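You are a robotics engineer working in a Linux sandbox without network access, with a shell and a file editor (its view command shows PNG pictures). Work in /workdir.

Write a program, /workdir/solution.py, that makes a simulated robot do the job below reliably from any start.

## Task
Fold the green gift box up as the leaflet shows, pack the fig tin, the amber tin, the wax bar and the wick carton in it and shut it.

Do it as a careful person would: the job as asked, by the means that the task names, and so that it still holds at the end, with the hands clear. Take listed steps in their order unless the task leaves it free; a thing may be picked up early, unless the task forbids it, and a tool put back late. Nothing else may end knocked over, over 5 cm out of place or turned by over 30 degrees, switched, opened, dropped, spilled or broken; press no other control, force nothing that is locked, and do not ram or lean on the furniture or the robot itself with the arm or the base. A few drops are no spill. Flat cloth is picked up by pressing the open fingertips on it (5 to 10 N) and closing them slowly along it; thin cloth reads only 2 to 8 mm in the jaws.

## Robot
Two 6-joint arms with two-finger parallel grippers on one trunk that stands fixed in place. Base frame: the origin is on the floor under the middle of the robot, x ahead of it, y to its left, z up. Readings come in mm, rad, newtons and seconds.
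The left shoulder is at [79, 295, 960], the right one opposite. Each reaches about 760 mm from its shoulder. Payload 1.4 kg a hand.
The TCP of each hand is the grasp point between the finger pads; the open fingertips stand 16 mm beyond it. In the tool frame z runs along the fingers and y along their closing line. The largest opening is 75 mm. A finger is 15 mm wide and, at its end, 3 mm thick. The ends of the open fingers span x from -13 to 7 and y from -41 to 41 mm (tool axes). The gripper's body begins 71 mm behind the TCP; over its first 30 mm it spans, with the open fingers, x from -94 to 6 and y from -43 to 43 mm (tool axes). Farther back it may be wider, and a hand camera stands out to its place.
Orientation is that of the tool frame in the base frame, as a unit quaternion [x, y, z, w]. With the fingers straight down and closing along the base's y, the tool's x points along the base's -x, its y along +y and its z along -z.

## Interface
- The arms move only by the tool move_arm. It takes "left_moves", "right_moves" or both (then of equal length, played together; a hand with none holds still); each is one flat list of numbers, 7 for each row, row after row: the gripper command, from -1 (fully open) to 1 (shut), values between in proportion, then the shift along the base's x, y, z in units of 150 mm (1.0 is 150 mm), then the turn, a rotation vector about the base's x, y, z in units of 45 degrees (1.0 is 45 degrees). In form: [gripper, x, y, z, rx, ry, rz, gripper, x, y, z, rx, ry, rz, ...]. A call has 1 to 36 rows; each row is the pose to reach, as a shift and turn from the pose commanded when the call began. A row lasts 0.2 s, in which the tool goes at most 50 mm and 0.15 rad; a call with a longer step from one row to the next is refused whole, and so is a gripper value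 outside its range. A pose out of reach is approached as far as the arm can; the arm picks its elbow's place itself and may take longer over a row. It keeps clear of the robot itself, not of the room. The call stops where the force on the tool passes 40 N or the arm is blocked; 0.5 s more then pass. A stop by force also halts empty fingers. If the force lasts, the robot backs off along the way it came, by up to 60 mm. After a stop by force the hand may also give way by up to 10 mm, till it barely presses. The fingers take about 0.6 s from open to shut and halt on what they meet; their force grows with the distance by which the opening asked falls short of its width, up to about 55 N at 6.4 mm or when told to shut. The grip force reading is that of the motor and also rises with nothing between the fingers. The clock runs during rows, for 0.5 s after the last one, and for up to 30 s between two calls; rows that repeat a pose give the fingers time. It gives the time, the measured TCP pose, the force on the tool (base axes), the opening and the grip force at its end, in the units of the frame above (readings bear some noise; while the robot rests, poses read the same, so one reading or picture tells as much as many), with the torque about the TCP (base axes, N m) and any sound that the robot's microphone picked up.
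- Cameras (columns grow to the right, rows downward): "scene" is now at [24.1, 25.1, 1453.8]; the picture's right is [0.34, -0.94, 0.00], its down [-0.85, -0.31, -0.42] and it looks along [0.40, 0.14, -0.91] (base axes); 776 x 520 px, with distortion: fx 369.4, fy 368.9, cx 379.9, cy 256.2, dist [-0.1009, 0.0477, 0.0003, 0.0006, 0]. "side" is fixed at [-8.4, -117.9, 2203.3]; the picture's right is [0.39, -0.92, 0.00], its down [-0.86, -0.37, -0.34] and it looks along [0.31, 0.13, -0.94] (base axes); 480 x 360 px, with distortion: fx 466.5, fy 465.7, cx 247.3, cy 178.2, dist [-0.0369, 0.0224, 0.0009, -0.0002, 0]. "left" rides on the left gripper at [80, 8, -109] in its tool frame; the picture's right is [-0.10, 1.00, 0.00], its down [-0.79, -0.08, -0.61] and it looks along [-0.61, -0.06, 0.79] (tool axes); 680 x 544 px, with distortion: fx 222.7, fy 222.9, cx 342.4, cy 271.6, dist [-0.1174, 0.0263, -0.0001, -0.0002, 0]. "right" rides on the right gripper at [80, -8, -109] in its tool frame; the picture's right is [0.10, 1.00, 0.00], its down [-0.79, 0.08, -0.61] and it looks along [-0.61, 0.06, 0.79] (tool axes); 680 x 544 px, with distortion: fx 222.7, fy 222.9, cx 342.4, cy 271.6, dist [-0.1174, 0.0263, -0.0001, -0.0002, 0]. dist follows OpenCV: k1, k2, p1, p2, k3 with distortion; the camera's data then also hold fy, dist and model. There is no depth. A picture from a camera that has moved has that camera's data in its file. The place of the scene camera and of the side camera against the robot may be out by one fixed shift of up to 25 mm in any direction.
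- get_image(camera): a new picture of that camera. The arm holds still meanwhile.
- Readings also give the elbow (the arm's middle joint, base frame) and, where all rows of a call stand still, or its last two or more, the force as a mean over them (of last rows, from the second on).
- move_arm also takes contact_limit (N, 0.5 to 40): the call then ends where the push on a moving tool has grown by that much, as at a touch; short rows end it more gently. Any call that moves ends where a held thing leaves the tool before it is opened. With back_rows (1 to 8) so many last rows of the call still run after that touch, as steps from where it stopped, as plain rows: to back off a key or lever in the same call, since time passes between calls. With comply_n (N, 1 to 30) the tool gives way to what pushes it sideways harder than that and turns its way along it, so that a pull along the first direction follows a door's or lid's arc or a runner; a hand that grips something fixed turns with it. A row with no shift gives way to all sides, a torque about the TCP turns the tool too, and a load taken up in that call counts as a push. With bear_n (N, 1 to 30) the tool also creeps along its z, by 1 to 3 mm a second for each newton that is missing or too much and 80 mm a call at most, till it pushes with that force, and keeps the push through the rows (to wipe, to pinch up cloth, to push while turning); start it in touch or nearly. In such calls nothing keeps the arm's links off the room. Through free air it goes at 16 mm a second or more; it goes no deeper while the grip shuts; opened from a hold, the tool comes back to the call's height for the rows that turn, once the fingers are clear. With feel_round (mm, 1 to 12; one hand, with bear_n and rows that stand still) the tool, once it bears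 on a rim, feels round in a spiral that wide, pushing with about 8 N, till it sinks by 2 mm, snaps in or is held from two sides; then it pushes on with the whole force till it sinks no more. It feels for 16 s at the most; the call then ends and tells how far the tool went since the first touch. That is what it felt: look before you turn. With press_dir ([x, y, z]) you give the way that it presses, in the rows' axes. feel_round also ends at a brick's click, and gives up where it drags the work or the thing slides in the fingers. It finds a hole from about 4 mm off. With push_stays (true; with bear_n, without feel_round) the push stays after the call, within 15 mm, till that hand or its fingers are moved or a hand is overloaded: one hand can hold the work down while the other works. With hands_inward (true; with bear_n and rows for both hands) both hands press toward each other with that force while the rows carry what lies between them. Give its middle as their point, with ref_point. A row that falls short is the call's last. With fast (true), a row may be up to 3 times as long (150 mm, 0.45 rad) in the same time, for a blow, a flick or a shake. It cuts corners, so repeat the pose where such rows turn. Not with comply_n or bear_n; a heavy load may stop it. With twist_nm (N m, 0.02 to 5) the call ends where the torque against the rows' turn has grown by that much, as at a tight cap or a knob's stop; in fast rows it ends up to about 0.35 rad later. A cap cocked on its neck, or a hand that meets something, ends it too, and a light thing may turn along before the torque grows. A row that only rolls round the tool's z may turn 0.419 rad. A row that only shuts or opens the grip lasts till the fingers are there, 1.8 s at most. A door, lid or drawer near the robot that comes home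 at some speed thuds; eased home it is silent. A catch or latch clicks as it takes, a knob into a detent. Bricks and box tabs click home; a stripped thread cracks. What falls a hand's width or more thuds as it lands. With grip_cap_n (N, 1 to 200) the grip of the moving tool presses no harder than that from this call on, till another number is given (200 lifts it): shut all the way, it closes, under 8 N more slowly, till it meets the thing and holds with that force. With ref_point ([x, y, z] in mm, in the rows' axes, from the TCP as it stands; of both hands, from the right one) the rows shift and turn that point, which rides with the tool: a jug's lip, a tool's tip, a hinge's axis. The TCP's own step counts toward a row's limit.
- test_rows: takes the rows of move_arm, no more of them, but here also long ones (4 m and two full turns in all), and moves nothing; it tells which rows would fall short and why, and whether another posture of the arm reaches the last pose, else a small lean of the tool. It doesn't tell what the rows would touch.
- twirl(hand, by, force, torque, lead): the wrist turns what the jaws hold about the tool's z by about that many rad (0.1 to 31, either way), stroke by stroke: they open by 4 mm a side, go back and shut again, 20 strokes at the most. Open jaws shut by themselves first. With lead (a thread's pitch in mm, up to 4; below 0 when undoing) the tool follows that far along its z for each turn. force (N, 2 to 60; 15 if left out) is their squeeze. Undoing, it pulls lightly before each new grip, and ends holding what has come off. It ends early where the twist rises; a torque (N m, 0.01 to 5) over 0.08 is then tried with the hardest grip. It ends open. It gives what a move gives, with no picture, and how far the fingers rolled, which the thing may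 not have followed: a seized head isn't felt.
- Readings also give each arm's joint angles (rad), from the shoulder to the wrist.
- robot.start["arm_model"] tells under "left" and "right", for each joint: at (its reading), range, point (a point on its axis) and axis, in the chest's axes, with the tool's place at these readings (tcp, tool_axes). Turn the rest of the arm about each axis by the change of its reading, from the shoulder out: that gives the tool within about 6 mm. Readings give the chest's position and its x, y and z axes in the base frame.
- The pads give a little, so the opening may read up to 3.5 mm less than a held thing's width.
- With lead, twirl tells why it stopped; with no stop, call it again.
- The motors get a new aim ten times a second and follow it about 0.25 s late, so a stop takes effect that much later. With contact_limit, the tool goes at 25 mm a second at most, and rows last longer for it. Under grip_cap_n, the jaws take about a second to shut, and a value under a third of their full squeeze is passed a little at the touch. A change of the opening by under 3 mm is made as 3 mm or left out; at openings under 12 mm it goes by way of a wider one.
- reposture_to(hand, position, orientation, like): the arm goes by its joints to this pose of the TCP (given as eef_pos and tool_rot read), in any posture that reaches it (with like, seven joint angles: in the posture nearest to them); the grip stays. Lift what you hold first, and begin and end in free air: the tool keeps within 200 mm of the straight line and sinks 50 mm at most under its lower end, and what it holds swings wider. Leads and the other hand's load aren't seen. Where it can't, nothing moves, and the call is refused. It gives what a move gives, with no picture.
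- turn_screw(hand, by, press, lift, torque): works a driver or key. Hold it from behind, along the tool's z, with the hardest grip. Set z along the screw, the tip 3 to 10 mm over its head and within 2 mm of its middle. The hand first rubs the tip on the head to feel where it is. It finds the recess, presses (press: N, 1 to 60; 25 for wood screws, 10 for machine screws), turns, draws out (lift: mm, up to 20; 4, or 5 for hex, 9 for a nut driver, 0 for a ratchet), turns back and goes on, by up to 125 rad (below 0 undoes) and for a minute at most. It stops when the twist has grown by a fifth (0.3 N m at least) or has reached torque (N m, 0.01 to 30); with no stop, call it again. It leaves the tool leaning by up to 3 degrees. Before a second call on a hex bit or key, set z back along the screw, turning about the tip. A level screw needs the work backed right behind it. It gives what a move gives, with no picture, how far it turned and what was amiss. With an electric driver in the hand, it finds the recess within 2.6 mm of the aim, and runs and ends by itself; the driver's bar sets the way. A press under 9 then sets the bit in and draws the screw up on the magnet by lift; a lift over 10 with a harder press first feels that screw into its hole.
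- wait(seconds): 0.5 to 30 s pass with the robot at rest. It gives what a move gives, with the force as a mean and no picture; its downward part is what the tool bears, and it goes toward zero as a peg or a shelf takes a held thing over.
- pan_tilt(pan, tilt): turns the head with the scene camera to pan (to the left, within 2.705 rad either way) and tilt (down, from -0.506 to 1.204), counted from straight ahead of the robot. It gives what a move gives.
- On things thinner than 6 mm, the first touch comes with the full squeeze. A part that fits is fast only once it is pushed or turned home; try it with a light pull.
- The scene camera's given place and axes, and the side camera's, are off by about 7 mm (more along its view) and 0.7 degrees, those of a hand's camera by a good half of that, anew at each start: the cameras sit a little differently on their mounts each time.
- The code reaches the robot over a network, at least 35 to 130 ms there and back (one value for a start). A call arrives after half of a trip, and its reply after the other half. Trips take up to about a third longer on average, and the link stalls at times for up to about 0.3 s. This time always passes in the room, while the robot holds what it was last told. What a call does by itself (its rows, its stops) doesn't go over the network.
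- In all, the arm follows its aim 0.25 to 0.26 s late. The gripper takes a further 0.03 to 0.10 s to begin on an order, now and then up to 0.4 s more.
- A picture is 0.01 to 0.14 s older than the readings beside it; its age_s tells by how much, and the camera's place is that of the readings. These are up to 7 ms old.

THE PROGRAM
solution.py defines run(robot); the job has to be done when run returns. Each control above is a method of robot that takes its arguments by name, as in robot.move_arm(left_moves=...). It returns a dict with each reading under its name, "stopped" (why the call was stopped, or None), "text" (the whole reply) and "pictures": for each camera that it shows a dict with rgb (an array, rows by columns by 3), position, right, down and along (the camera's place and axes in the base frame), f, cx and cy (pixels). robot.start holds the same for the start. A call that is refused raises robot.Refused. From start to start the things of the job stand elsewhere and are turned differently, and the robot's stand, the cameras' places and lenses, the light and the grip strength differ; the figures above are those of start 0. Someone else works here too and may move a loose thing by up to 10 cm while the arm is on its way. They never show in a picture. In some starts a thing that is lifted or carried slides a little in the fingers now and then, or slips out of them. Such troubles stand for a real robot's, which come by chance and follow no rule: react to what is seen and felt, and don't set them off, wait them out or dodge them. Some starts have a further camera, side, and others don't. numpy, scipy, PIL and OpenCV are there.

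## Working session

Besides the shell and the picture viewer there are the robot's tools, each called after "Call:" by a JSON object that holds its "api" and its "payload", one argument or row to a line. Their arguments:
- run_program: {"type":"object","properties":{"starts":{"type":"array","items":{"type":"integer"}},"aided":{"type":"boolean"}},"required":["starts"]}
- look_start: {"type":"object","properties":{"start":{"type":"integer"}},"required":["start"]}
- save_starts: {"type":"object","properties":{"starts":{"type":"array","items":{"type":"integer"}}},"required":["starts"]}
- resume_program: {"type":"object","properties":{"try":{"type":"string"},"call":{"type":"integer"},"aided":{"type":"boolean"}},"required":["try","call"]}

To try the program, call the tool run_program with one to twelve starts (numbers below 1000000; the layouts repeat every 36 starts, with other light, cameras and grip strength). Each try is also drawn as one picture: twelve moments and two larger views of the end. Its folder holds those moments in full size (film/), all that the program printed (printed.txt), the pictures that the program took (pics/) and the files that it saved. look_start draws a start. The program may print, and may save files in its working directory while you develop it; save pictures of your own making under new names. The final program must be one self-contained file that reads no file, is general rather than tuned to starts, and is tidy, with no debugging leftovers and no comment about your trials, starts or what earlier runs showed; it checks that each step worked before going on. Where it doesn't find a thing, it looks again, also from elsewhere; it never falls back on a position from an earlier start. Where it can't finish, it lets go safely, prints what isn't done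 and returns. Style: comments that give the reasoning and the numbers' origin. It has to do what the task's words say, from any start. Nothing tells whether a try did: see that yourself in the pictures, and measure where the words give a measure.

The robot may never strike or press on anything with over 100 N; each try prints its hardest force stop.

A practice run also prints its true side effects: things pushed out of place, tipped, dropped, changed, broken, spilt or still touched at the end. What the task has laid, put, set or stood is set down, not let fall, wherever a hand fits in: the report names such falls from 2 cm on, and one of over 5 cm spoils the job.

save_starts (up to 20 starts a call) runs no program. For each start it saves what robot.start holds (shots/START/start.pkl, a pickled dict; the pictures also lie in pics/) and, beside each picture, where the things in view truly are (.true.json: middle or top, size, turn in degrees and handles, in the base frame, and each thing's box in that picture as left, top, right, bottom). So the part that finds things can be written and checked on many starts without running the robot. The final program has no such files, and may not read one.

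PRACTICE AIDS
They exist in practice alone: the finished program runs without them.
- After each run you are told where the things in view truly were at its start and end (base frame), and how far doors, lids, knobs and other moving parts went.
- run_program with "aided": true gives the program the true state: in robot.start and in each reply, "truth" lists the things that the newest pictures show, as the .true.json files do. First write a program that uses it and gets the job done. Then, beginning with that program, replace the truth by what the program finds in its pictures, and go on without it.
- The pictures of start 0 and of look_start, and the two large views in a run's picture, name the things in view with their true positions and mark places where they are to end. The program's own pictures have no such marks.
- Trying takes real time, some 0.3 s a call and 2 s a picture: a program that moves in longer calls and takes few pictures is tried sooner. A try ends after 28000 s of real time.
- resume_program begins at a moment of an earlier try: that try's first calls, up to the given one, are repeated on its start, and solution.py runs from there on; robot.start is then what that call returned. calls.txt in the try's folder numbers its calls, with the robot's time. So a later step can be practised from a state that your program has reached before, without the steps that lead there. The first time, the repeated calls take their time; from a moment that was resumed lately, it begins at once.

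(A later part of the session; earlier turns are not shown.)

View /workdir/runs/099_start13/film.png

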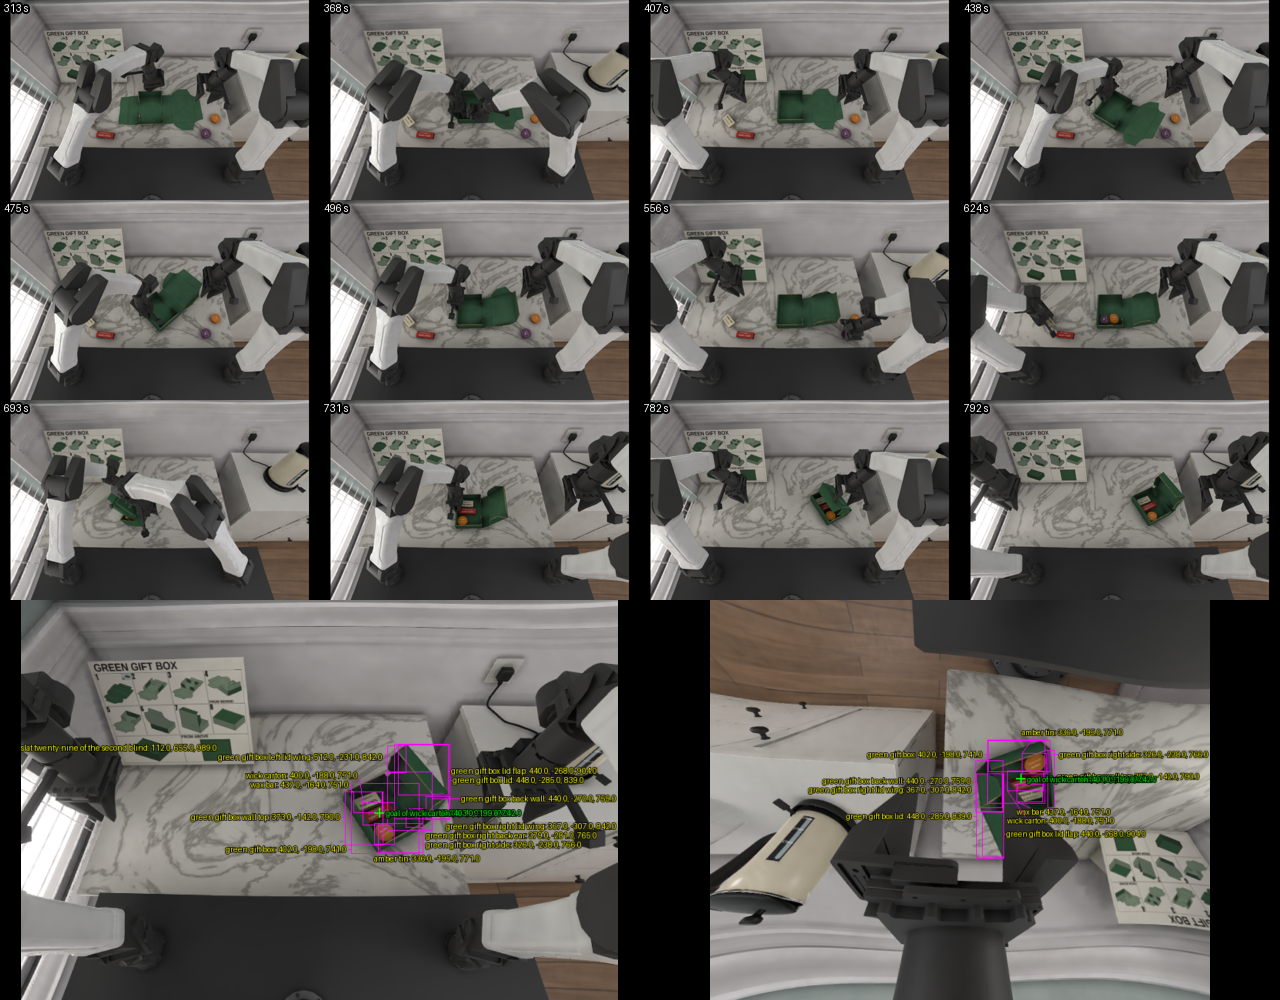

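```bash
cd /workdir; ./T 099 "SAVED pack" "=> shut the lid" 100 125 | head -36; cat tmp/m.py; ls runs/099_start13/pics | tail -22 | tr '\n' ' '
```

```text
SAVED pack at call 357
358  l [-206 1 144] is [-207 1 141] F [0 -0 -2] w35.1 g0  
   look 359 s  432/470  box [360 19] -90 off [-11 1 -2] 0.5  
TRY shut the lid 0 call 359
360  r [306 -0 130] is [305 -4 125] F [-0 1 2]  
   look 361 r  401/454 [-2 2 2] box [359 18] -90 off [-12 -0 -2] 0.5  
362  l [-98 75 77] is [-95 75 75] F [-1 -3 2] w25.3 g0  
   look 363 l  206/225 [0 2 1] box [359 18] -89 off [-12 -0 -2] 0.5  
364  l [-60 75 44] is [-60 74 43] F [-1 1 2] w25.3 g0  
365  l [-60 75 44] is [-60 74 43] F [-1 -1 3] w14.4 g2  
366  l [-60 75 44] is [-65 72 32] F [-0 -2 6] w14.1 g1  bw=21 iw=84 l=8 wt=96 BOX[371 10 779 -90 36]
367  r [226 2 20] is [225 -2 21] F [1 1 0]  
368  r [171 2 118] is [170 -1 115] F [0 -1 -4]  
369  r [66 -0 150] is [66 -3 146] F [3 -3 -0]  bw=48 l=10
370  r [38 -31 160] is [37 -33 157] F [0 1 -3] w54.3 g0  bw=34 BOX[367 32 793 -98 53]
371  r [38 -31 159] is [40 -36 150] F [1 -1 -0] w54.3 g0  
372  r [33 -31 154] is [39 -39 140] F [0 0 -3] w46.9 g0  
373  r [23 -31 147] is [33 -40 132] F [2 -2 1] w41.0 g0  bw=40 BOX[367 34 794 -98 55]
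374  r [18 -31 142] is [30 -40 126] F [3 -3 0] w37.0 g0  
375  r [-2 -31 129] is [22 -44 110] F [4 -3 1] w37.0 g0  bw=42 BOX[364 46 794 -105 55]
376  r [-18 -31 112] is [20 -43 108] F [7 -3 7] w36.7 g0  bw=55
377  r [-27 -31 97] is [15 -50 94] F [8 -5 5] w36.7 g0  bw=80 BOX[362 60 787 -114 45]
378  r [-32 -31 87] is [18 -51 93] F [8 -4 5] w36.5 g0  bw=89 BOX[361 58 785 -114 43]
379  r [-35 -31 78] is [15 -50 97] F [9 -5 9] w36.3 g0  bw=91 lbe=93 BOX[362 59 787 -114 45]
380  r [-37 -31 72] is [12 -47 101] F [9 -4 11] w36.3 g0  lbe=100 rbe=100 BOX[362 61 788 -114 46]
381  r [-39 -31 64] is [12 -47 101] F [11 -7 14] w35.9 g0  lbe=111 rbe=111
382  l [-105 75 84] is [-122 98 62] F [-2 4 -7] w23.0 g7  l=37 BOX[385 113 782 -116 20]
    STOP 383 row 7 (left hand): the held thing left the tool; the comman
384  l [-207 2 116] is [-209 2 116] F [1 3 -1] w21.9 g0  l=30 lbe=95 rbe=95 wt=94 BOX[381 140 741 -106 0]
385  r [-44 -31 69] is [-39 -33 63] F [-3 2 -1] w48.3 g0  bw=80 l=18 lbe=92 rbe=93 BOX[386 145 741 -103 0]
386  r [-46 -31 63] is [-41 -35 57] F [1 -0 3] w48.3 g0  
387  r [-46 -31 57] is [-40 -35 50] F [1 -1 2] w48.3 g0  
388  r [-46 -31 57] is [-31 -42 36] F [1 -0 2] w48.3 g0  bw=76
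389  r [-45 -31 74] is [-41 -33 67] F [1 -0 -2] w48.3 g0  BOX[389 151 742 -103 1]
390  r [242 -3 116] is [243 -3 116] F [-1 -3 0] w48.3 g0  bw=46 l=15
   look 391 s RAISED 59/349  box [359 18] -89 off [-30 -134 -2] 13.5 bw=90(46) f=90(54) l=90(15) lw=90(95) rw=90(94) OFF
import sys,cv2,numpy as np,glob
# usage: m.py run cols scale names...   (hand pictures are turned upright)
run=sorted(glob.glob(f'/workdir/runs/{sys.argv[1]}*'))[-1]; cols=int(sys.argv[2]); sc=float(sys.argv[3]); names=sys.argv[4:]
fs=sorted(glob.glob(run+'/pics/*.png'))
if names and names[0].startswith('last'): fs=fs[-int(names[0][4:]):]
elif names: fs=[f for n in names for f in fs if n in f.split('/')[-1]]
else: fs=[f for f in fs if '/000_' not in f]
ims=[]
for f in fs:
    im=cv2.imread(f)
    if 'left' in f or 'right' in f: im=im[::-1,::-1]
    elif 'scene' in f: im=im[:,48:728]
    im=np.clip(im*min(2.0,150/np.percentile(im,75)),0,255).astype(np.uint8)
    im=cv2.resize(im,(int(680*sc),int(544*sc)),interpolation=cv2.INTER_AREA if sc<1 else cv2.INTER_CUBIC)
    cv2.putText(im,f.split('/')[-1][:-4],(4,18),0,0.6,(0,255,255),2); ims.append(im)
while len(ims)%cols: ims.append(ims[0]*0)
cv2.imwrite('/workdir/tmp/a.png',np.vstack([np.hstack(ims[i:i+cols]) for i in range(0,len(ims),cols)]))
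408_right.json 408_right.png 410_left.json 410_left.png 439_scene.json 439_scene.png 442_scene.json 442_scene.png 444_left.json 444_left.png 448_scene.json 448_scene.png 453_right.json 453_right.png 455_left.json 455_left.png 481_scene.json 481_scene.png 484_scene.json 484_scene.png 485_scene.json 485_scene.png 
```

```bash
cd /workdir; sed 's/^ \. //' runs/083_start13/log.txt | cut -c1-135 | tail -42; grep -n "def run" -A8 runs/083_start13/solution.py | cut -c1-200; grep -n "def block" -B1 -A3 runs/083_start13/solution.py | cut -c1-200
```

```text
363  r [181 2 108] is [182 2 103] F [1 0 -2] w0.0 g41  bw=42 l=2
364  r [66 -0 150] is [67 -3 147] F [2 -3 0] w0.0 g42  bw=85 l=7 BOX[382 24 743 -87 1]
       [84.9, 7.2, 54.7, 95.3, 96.7] 
366  r [38 -31 160] is [39 -31 158] F [1 -0 -3] w54.0 g0  l=10
       [84.9, 9.8, 54.7, 95.3, 96.7] 
368  r [38 -31 159] is [39 -31 155] F [1 -1 1] w54.0 g0  f=60
369  r [33 -31 154] is [34 -31 151] F [0 -0 0] w47.1 g1  f=75 l=15 BOX[382 24 741 -87 0]
370  r [23 -31 147] is [23 -30 145] F [1 -3 3] w41.6 g2  f=88 l=22
371  r [18 -31 142] is [14 -29 142] F [1 -3 3] w38.8 g2  f=91 l=28
      105 [84.9, 27.5, 91.1, 95.3, 96.7] 
373  r [-2 -31 129] is [1 -31 123] F [2 -2 3] w38.8 g1  l=56
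      125 [84.9, 55.8, 91.4, 94.9, 96.7] 
375  r [-18 -31 112] is [-6 -31 115] F [2 -1 6] w36.3 g2  f=107 lw=93
      138 [84.9, 56.5, 106.9, 93.2, 96.6] 
377  r [-27 -31 97] is [-10 -30 109] F [4 -4 6] w36.3 g3  f=113 l=58
      148 [84.9, 57.7, 112.6, 93.7, 96.6] 
379  r [-32 -31 87] is [-14 -30 102] F [3 -3 9] w36.3 g2  f=115 l=59 ls=90
      154 [84.9, 59.2, 115.3, 94.2, 96.5] 
381  r [-35 -31 78] is [-24 -32 75] F [4 -3 1] w36.3 g2  f=122 l=76 lw=95
      159 [84.9, 75.6, 122.0, 95.2, 96.2] 
383  r [-37 -31 71] is [-25 -31 71] F [5 -2 2] w36.3 g1  l=78
      163 [84.9, 78.0, 121.9, 95.0, 96.1] 
385  r [-39 -31 64] is [-27 -31 65] F [4 -3 2] w36.3 g3  l=81
      168 [84.9, 81.4, 121.5, 94.7, 95.9] 
SAVED tucked at call 387
388  l [-105 75 84] is [-107 75 79] F [-0 1 -2] w21.7 g0  bw=86
389  l [-200 -4 116] is [-202 -5 112] F [1 2 -1] w21.7 g0  
390  r [-44 -31 69] is [-42 -31 66] F [-3 3 -1] w47.7 g0  bw=90 f=91 l=89
       [89.9, 89.1, 91.0, 94.6, 95.8] 
392  r [-46 -31 63] is [-42 -34 60] F [1 -0 3] w47.7 g0  f=87 l=93
       [89.3, 93.2, 86.9, 94.6, 95.8] 
394  r [-46 -31 57] is [-44 -34 59] F [1 -1 7] w47.7 g0  
       [90.5, 92.5, 87.8, 94.6, 95.8] 
396  r [-46 -31 57] is [-43 -35 57] F [1 -0 12] w47.5 g0  
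       [90.5, 92.5, 87.8, 94.6, 95.8] 
398  r [-45 -31 74] is [-42 -32 68] F [0 -1 -2] w47.7 g0  bw=88
      up [87.5, 93.2, 86.5, 94.6, 95.8] 
400  r [-42 -32 170] is [-41 -32 164] F [-1 -0 -2] w47.7 g0  
      off [87.5, 93.2, 86.5, 94.6, 95.8] 
      later [87.5, 93.2, 86.5, 94.6, 95.8] 
      later [87.5, 93.2, 86.5, 94.6, 95.8] 
      later [87.5, 93.2, 86.5, 94.6, 95.8] 
994:def run(robot):
995-    r=start(robot,('078','packed')); r.cheat=True; r.quiet=True; shut(r)
974-    holder=Hand(rig,'left',90,(0,HALF_U))
975:    def block(back,width,push=0): return holder.at((75,-5,44)+back*ray(42),rx(-48),width,push=down(push))
976-    hand.go(*hand.rise(130),hand.at((0,240,130),rx(-42)@ry(-10),0)); hand.look({'back wall':4,'lid':3}); e=rig.folds['back wall']
977-    holder.go(*holder.rise(),block(50,26)); holder.look(); r.quiet=False
978-    holder.go(block(0,26),step=12); holder.go(block(0,14),rest=3); holder.go(block(0,14,8)); r.picture('left')
```

```bash
cd /workdir; ls runs/083_start13/pics/*.png | sed 's/.*\///' | tr '\n' ' '; python - <<'E'
import cv2,numpy as np,glob
fs=sorted(glob.glob('runs/083_start13/pics/*left.png'))[-9:-3]
ims=[]
for f in fs:
    im=cv2.imread(f)[::-1,::-1]; im=np.clip(im*2.2,0,255).astype(np.uint8)[40:400,120:560]
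    im=np.ascontiguousarray(im); cv2.putText(im,f.split('/')[-1][:-4],(4,18),0,0.6,(0,255,255),2); ims.append(im)
cv2.imwrite('tmp/a.png',np.vstack([np.hstack(ims[:3]),np.hstack(ims[3:6])]))
E
```

```text
419_scene.png 421_right.png 423_left.png 427_left.png 431_scene.png 433_scene.png 438_scene.png 440_scene.png 442_scene.png 444_scene.png 446_scene.png 448_scene.png 450_scene.png 452_scene.png 453_right.png 457_scene.png 459_scene.png 461_scene.png 463_scene.png 465_scene.png 467_right.png 468_scene.png 470_scene.png 472_scene.png 474_scene.png Traceback (most recent call last):
  File "<stdin>", line 7, in <module>
    return _nx.concatenate(arrs, 1, dtype=dtype, casting=casting)
           ~~~~~~~~~~~~~~~^^^^^^^^^^^^^^^^^^^^^^^^^^^^^^^^^^^^^^^
ValueError: need at least one array to concatenate
```

View /workdir/tmp/a.png

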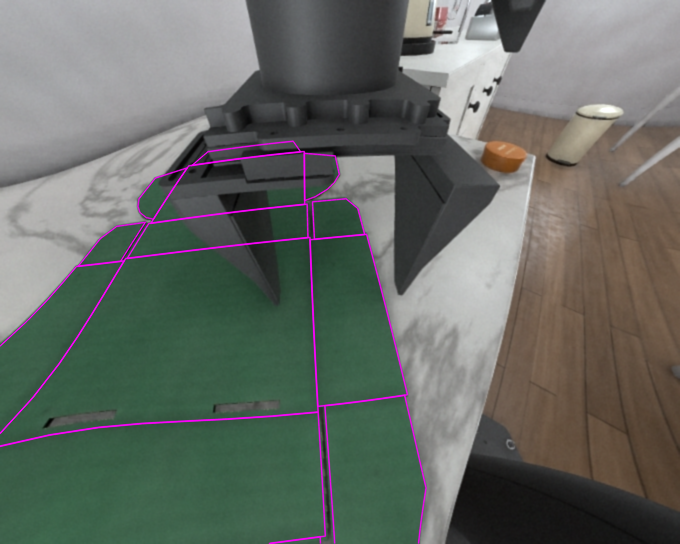

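```bash
cd /workdir; python - <<'E'
import cv2,numpy as np,glob
ims=[]
for n in (440,442,444,446,448,450):
    f=f'runs/083_start13/pics/{n}_scene.png'
    im=cv2.imread(f); im=np.clip(im*2.2,0,255).astype(np.uint8)[170:350,290:500]
    im=cv2.resize(im,None,fx=2,fy=2,interpolation=cv2.INTER_CUBIC); cv2.putText(im,str(n),(4,18),0,0.6,(0,255,255),2); ims.append(im)
cv2.imwrite('tmp/a.png',np.vstack([np.hstack(ims[:3]),np.hstack(ims[3:6])]))
E
```

```text
(no output)
```

View /workdir/tmp/a.png

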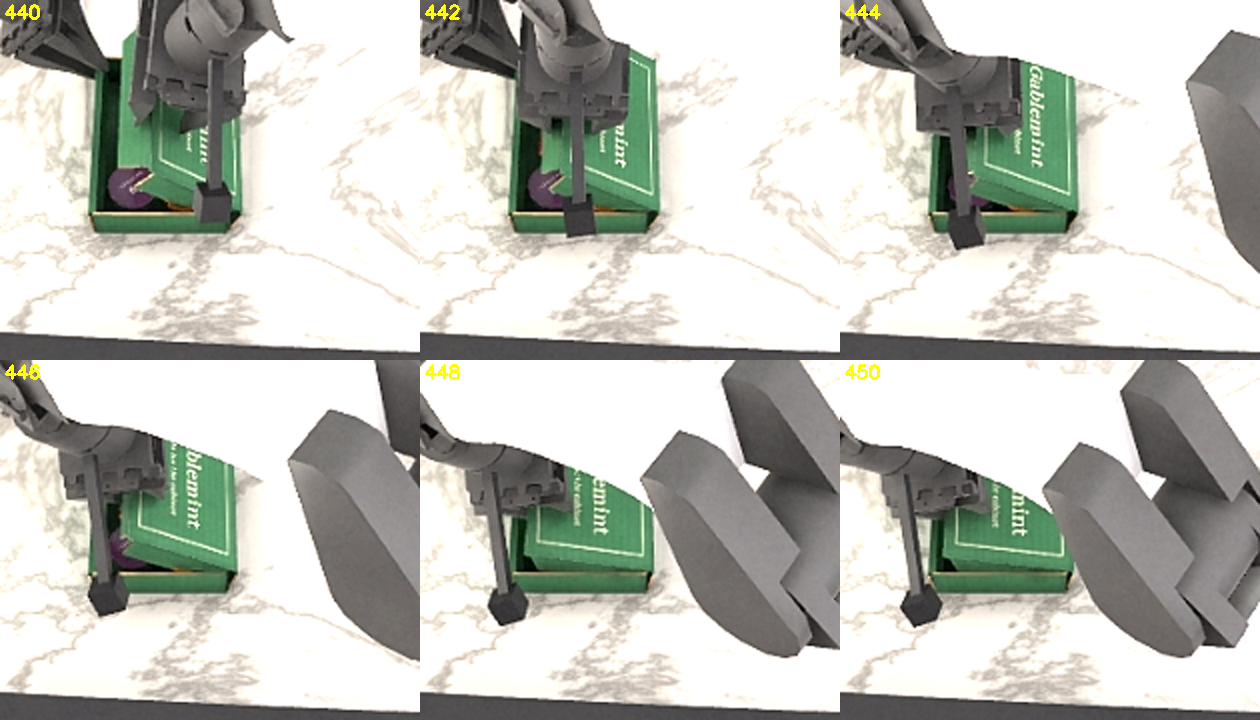

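```bash
cd /workdir; grep -n "^def \|^class \|^[A-Z_]* =" new/b_vis.py new/b_wfind.py new/e_plan.py | cut -c1-170; sed -n '/^def ring/,/^def locate_leaflet/p' new/b_wfind.py | head -5; sed -n '/^GOODS/,/^def locate_leaflet/p' new/b_wfind.py | head -90
```

```text
new/b_vis.py:3:class View:
new/b_vis.py:51:def peak(score, strength, offsets, least):
new/b_vis.py:61:def rim_points(placed, flat, names):
new/b_vis.py:69:def visible_rims(view, folds):
new/b_vis.py:94:def find_rims(view, px, normal, line, reach):
new/b_vis.py:118:def fit_blank(view, doubt, folds, loose, seed=None):
new/b_vis.py:172:def best_fit(fits):
new/b_vis.py:176:def finger_rims():
new/b_vis.py:189:def fit_mount(view, R0, t0):
new/b_wfind.py:4:CELL = 4
new/b_wfind.py:5:PLAN = np.stack(np.meshgrid(np.arange(0, 1000.0, CELL), np.arange(-640, 800.0, CELL), TABLE, indexing="ij"), -1)[:, :, 0]
new/b_wfind.py:6:TABLE_SIZE = np.array([584, 944])
new/b_wfind.py:11:DRAWINGS = [(np.array([s, t]) + np.array([(-1, -1), (1, -1), (1, 1), (-1, 1)]) * (w / 2, h / 2)) @ SHEET for s, t, w, h in (
new/b_wfind.py:15:def brick(length, width, height):
new/b_wfind.py:19:def drum(width, height):
new/b_wfind.py:24:GOODS = {
new/b_wfind.py:32:def plan_view(view, image):
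new/b_wfind.py:41:def greenness(view):
new/b_wfind.py:48:def cast(view, polygons, pose, corner, size):
new/b_wfind.py:58:def locate(view, green, polygons, guess, yaws, half=110):
new/b_wfind.py:72:def card(folds):
new/b_wfind.py:77:def locate_box(view, folds, guess):
new/b_wfind.py:83:def locate_leaflet(view, box):
new/b_wfind.py:91:def locate_table(view, inside):
new/b_wfind.py:105:def patches(view, name):
new/b_wfind.py:118:def hull(view, corners):
new/b_wfind.py:123:def fit_solid(view, outline, corners, start, sd):
new/b_wfind.py:141:def locate_good(view, name, allowed, floor=TABLE):
new/e_plan.py:3:def inside_table(rig, points):
new/e_plan.py:8:def off_leaflet(rig, points):
new/e_plan.py:15:def margin(rig, hand, p, R):
new/e_plan.py:24:class Rehearsal(Rig):
new/e_plan.py:88:APART = 100
new/e_plan.py:91:def choose_stand(rig, rehearsal, wish):
new/e_plan.py:103:def swept(folds, start, end):
GOODS = {
    "fig tin": (drum(49, 19), -23, 26, 0.3),
    "amber tin": (drum(49, 19), 54, 12, 0.8),
    "wax bar": (brick(70, 36, 18), 76, 24, 0.17),
    "wick carton": (brick(88, 30, 18), 26, 15, 0.7),
}


def plan_view(view, image):
    """A one-channel image of a view, laid on the table; nan where the table is out of sight."""
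    px = view.project(PLAN).astype(np.float32)
    # The top of the arms' plate reaches to x = 170 at z = 855.
    over_plate = view.t[0] + (PLAN[..., 0] - view.t[0]) * (view.t[2] - 855) / (view.t[2] - TABLE) < 182
    hidden = ~view.shows(PLAN) | over_plate & (view.t[0] < 170)
    return np.where(hidden, np.nan, cv2.remap(image, px[..., 0], px[..., 1], cv2.INTER_LINEAR))


def greenness(view):
    """In plan: 1 on green, -1 on what is light and not green, 0 where a dark hand may hide something."""
    r, g, _ = np.moveaxis(view.rgb, -1, 0)
    green = (g - r) / (g + r + 10) > 0.09
    return np.nan_to_num(plan_view(view, np.where(green, 1, -1.0 * (g > 0.45 * view.light)).astype(np.float32)))


def cast(view, polygons, pose, corner, size):
    """The cells, counted from a corner, that polygons at a pose (x, y, yaw) cover as seen from the view."""
    cells = np.zeros(size, np.float32)
    for polygon in polygons:
        p = polygon @ rz(pose[2]).T + (*pose[:2], TABLE)
        p = view.t + (p - view.t) * ((TABLE - view.t[2]) / (p[:, 2:] - view.t[2]))
        cv2.fillPoly(cells, [np.round(16 * (p[:, 1::-1] - corner[::-1]) / CELL).astype(np.int32)], 1, shift=4)
    return cells


def locate(view, green, polygons, guess, yaws, half=110):
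    """The pose (x, y, yaw) at which polygons best cover the green and have none round them, and the
    share of their area that is then seen to be green. The guess only sets the perspective."""
    padded, best = cv2.copyMakeBorder(green, *[half] * 4, cv2.BORDER_CONSTANT), (-np.inf,)
    for yaw in yaws:
        inside = cast(view, polygons, (*guess[:2], yaw), np.array(guess[:2]) - half * CELL, (2 * half + 1,) * 2)
        score = cv2.matchTemplate(padded, 2 * inside - cv2.dilate(inside, np.ones((7, 7))), cv2.TM_CCORR)
        i, j = np.unravel_index(score.argmax(), score.shape)
        if score[i, j] > best[0]:
            seen = padded[i:i + 2 * half + 1, j:j + 2 * half + 1][inside > 0] > 0.5
            best = score[i, j], np.array([*PLAN[i, j, :2], yaw]), seen.mean()
    return best[1:]


def card(folds):
    """All panels' outlines in the box's frame."""
    return [np.c_[PANELS[name][3], 0 * PANELS[name][3][:, 0]] @ R.T + t for name, (R, t) in frames(folds).items()]


def locate_box(view, folds, guess):
    green, polygons = greenness(view), card(folds)
    pose, _ = locate(view, green, polygons, guess, range(0, 360, 6))
    return locate(view, green, polygons, pose, pose[2] + np.arange(-6, 7))


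def locate_leaflet(view, box):
```

```bash
cd /workdir; ls; wc -l new/*; cat mk.sh; cat tmp/e.py; cat S T
```

```text
D
F
L
S
T
__pycache__
mk.sh
new
old1
pics
runs
shots
solution.py
src
start0
tmp
  249 new/a_geo.py
  221 new/b_vis.py
  159 new/b_wfind.py
  309 new/c_rig.py
  390 new/d_moves.py
  105 new/dev.py
  109 new/e_plan.py
  502 new/f_steps.py
 2044 total
cd /workdir/new; cat a_geo.py b_vis.py b_wfind.py c_rig.py [def]_*.py dev.py ../tmp/e.py > /workdir/solution.py; cd ..; python -m py_compile solution.py
def run(robot): devrun(robot,('098','front'))
#!/bin/sh
# S run : short summary of each start of a run
for d in /workdir/runs/${1}*; do echo "== $(basename $d)"; grep -E "^(PLAN|BLOCKED|END|FINAL|LIMIT|SAVED)|False|STOP|OFF|RAISED|NONE|thud|crack|File" $d/log.txt | grep -v "left the tool" | cut -c1-${2:-150} | awk '/^SAVED/{s=s" "$2":"$5;next}{print}END{print s}' | head -${3:-30}; done
#!/bin/sh
# T run from-pattern to-pattern [tail]
d=$(ls -d /workdir/runs/${1}* | tail -1); awk "/$2/,/$3/" $d/log.txt | sed 's/ w0.0 g[34].//; s/^ \. //' | cut -c1-${5:-105} | tail -${4:-30}
```

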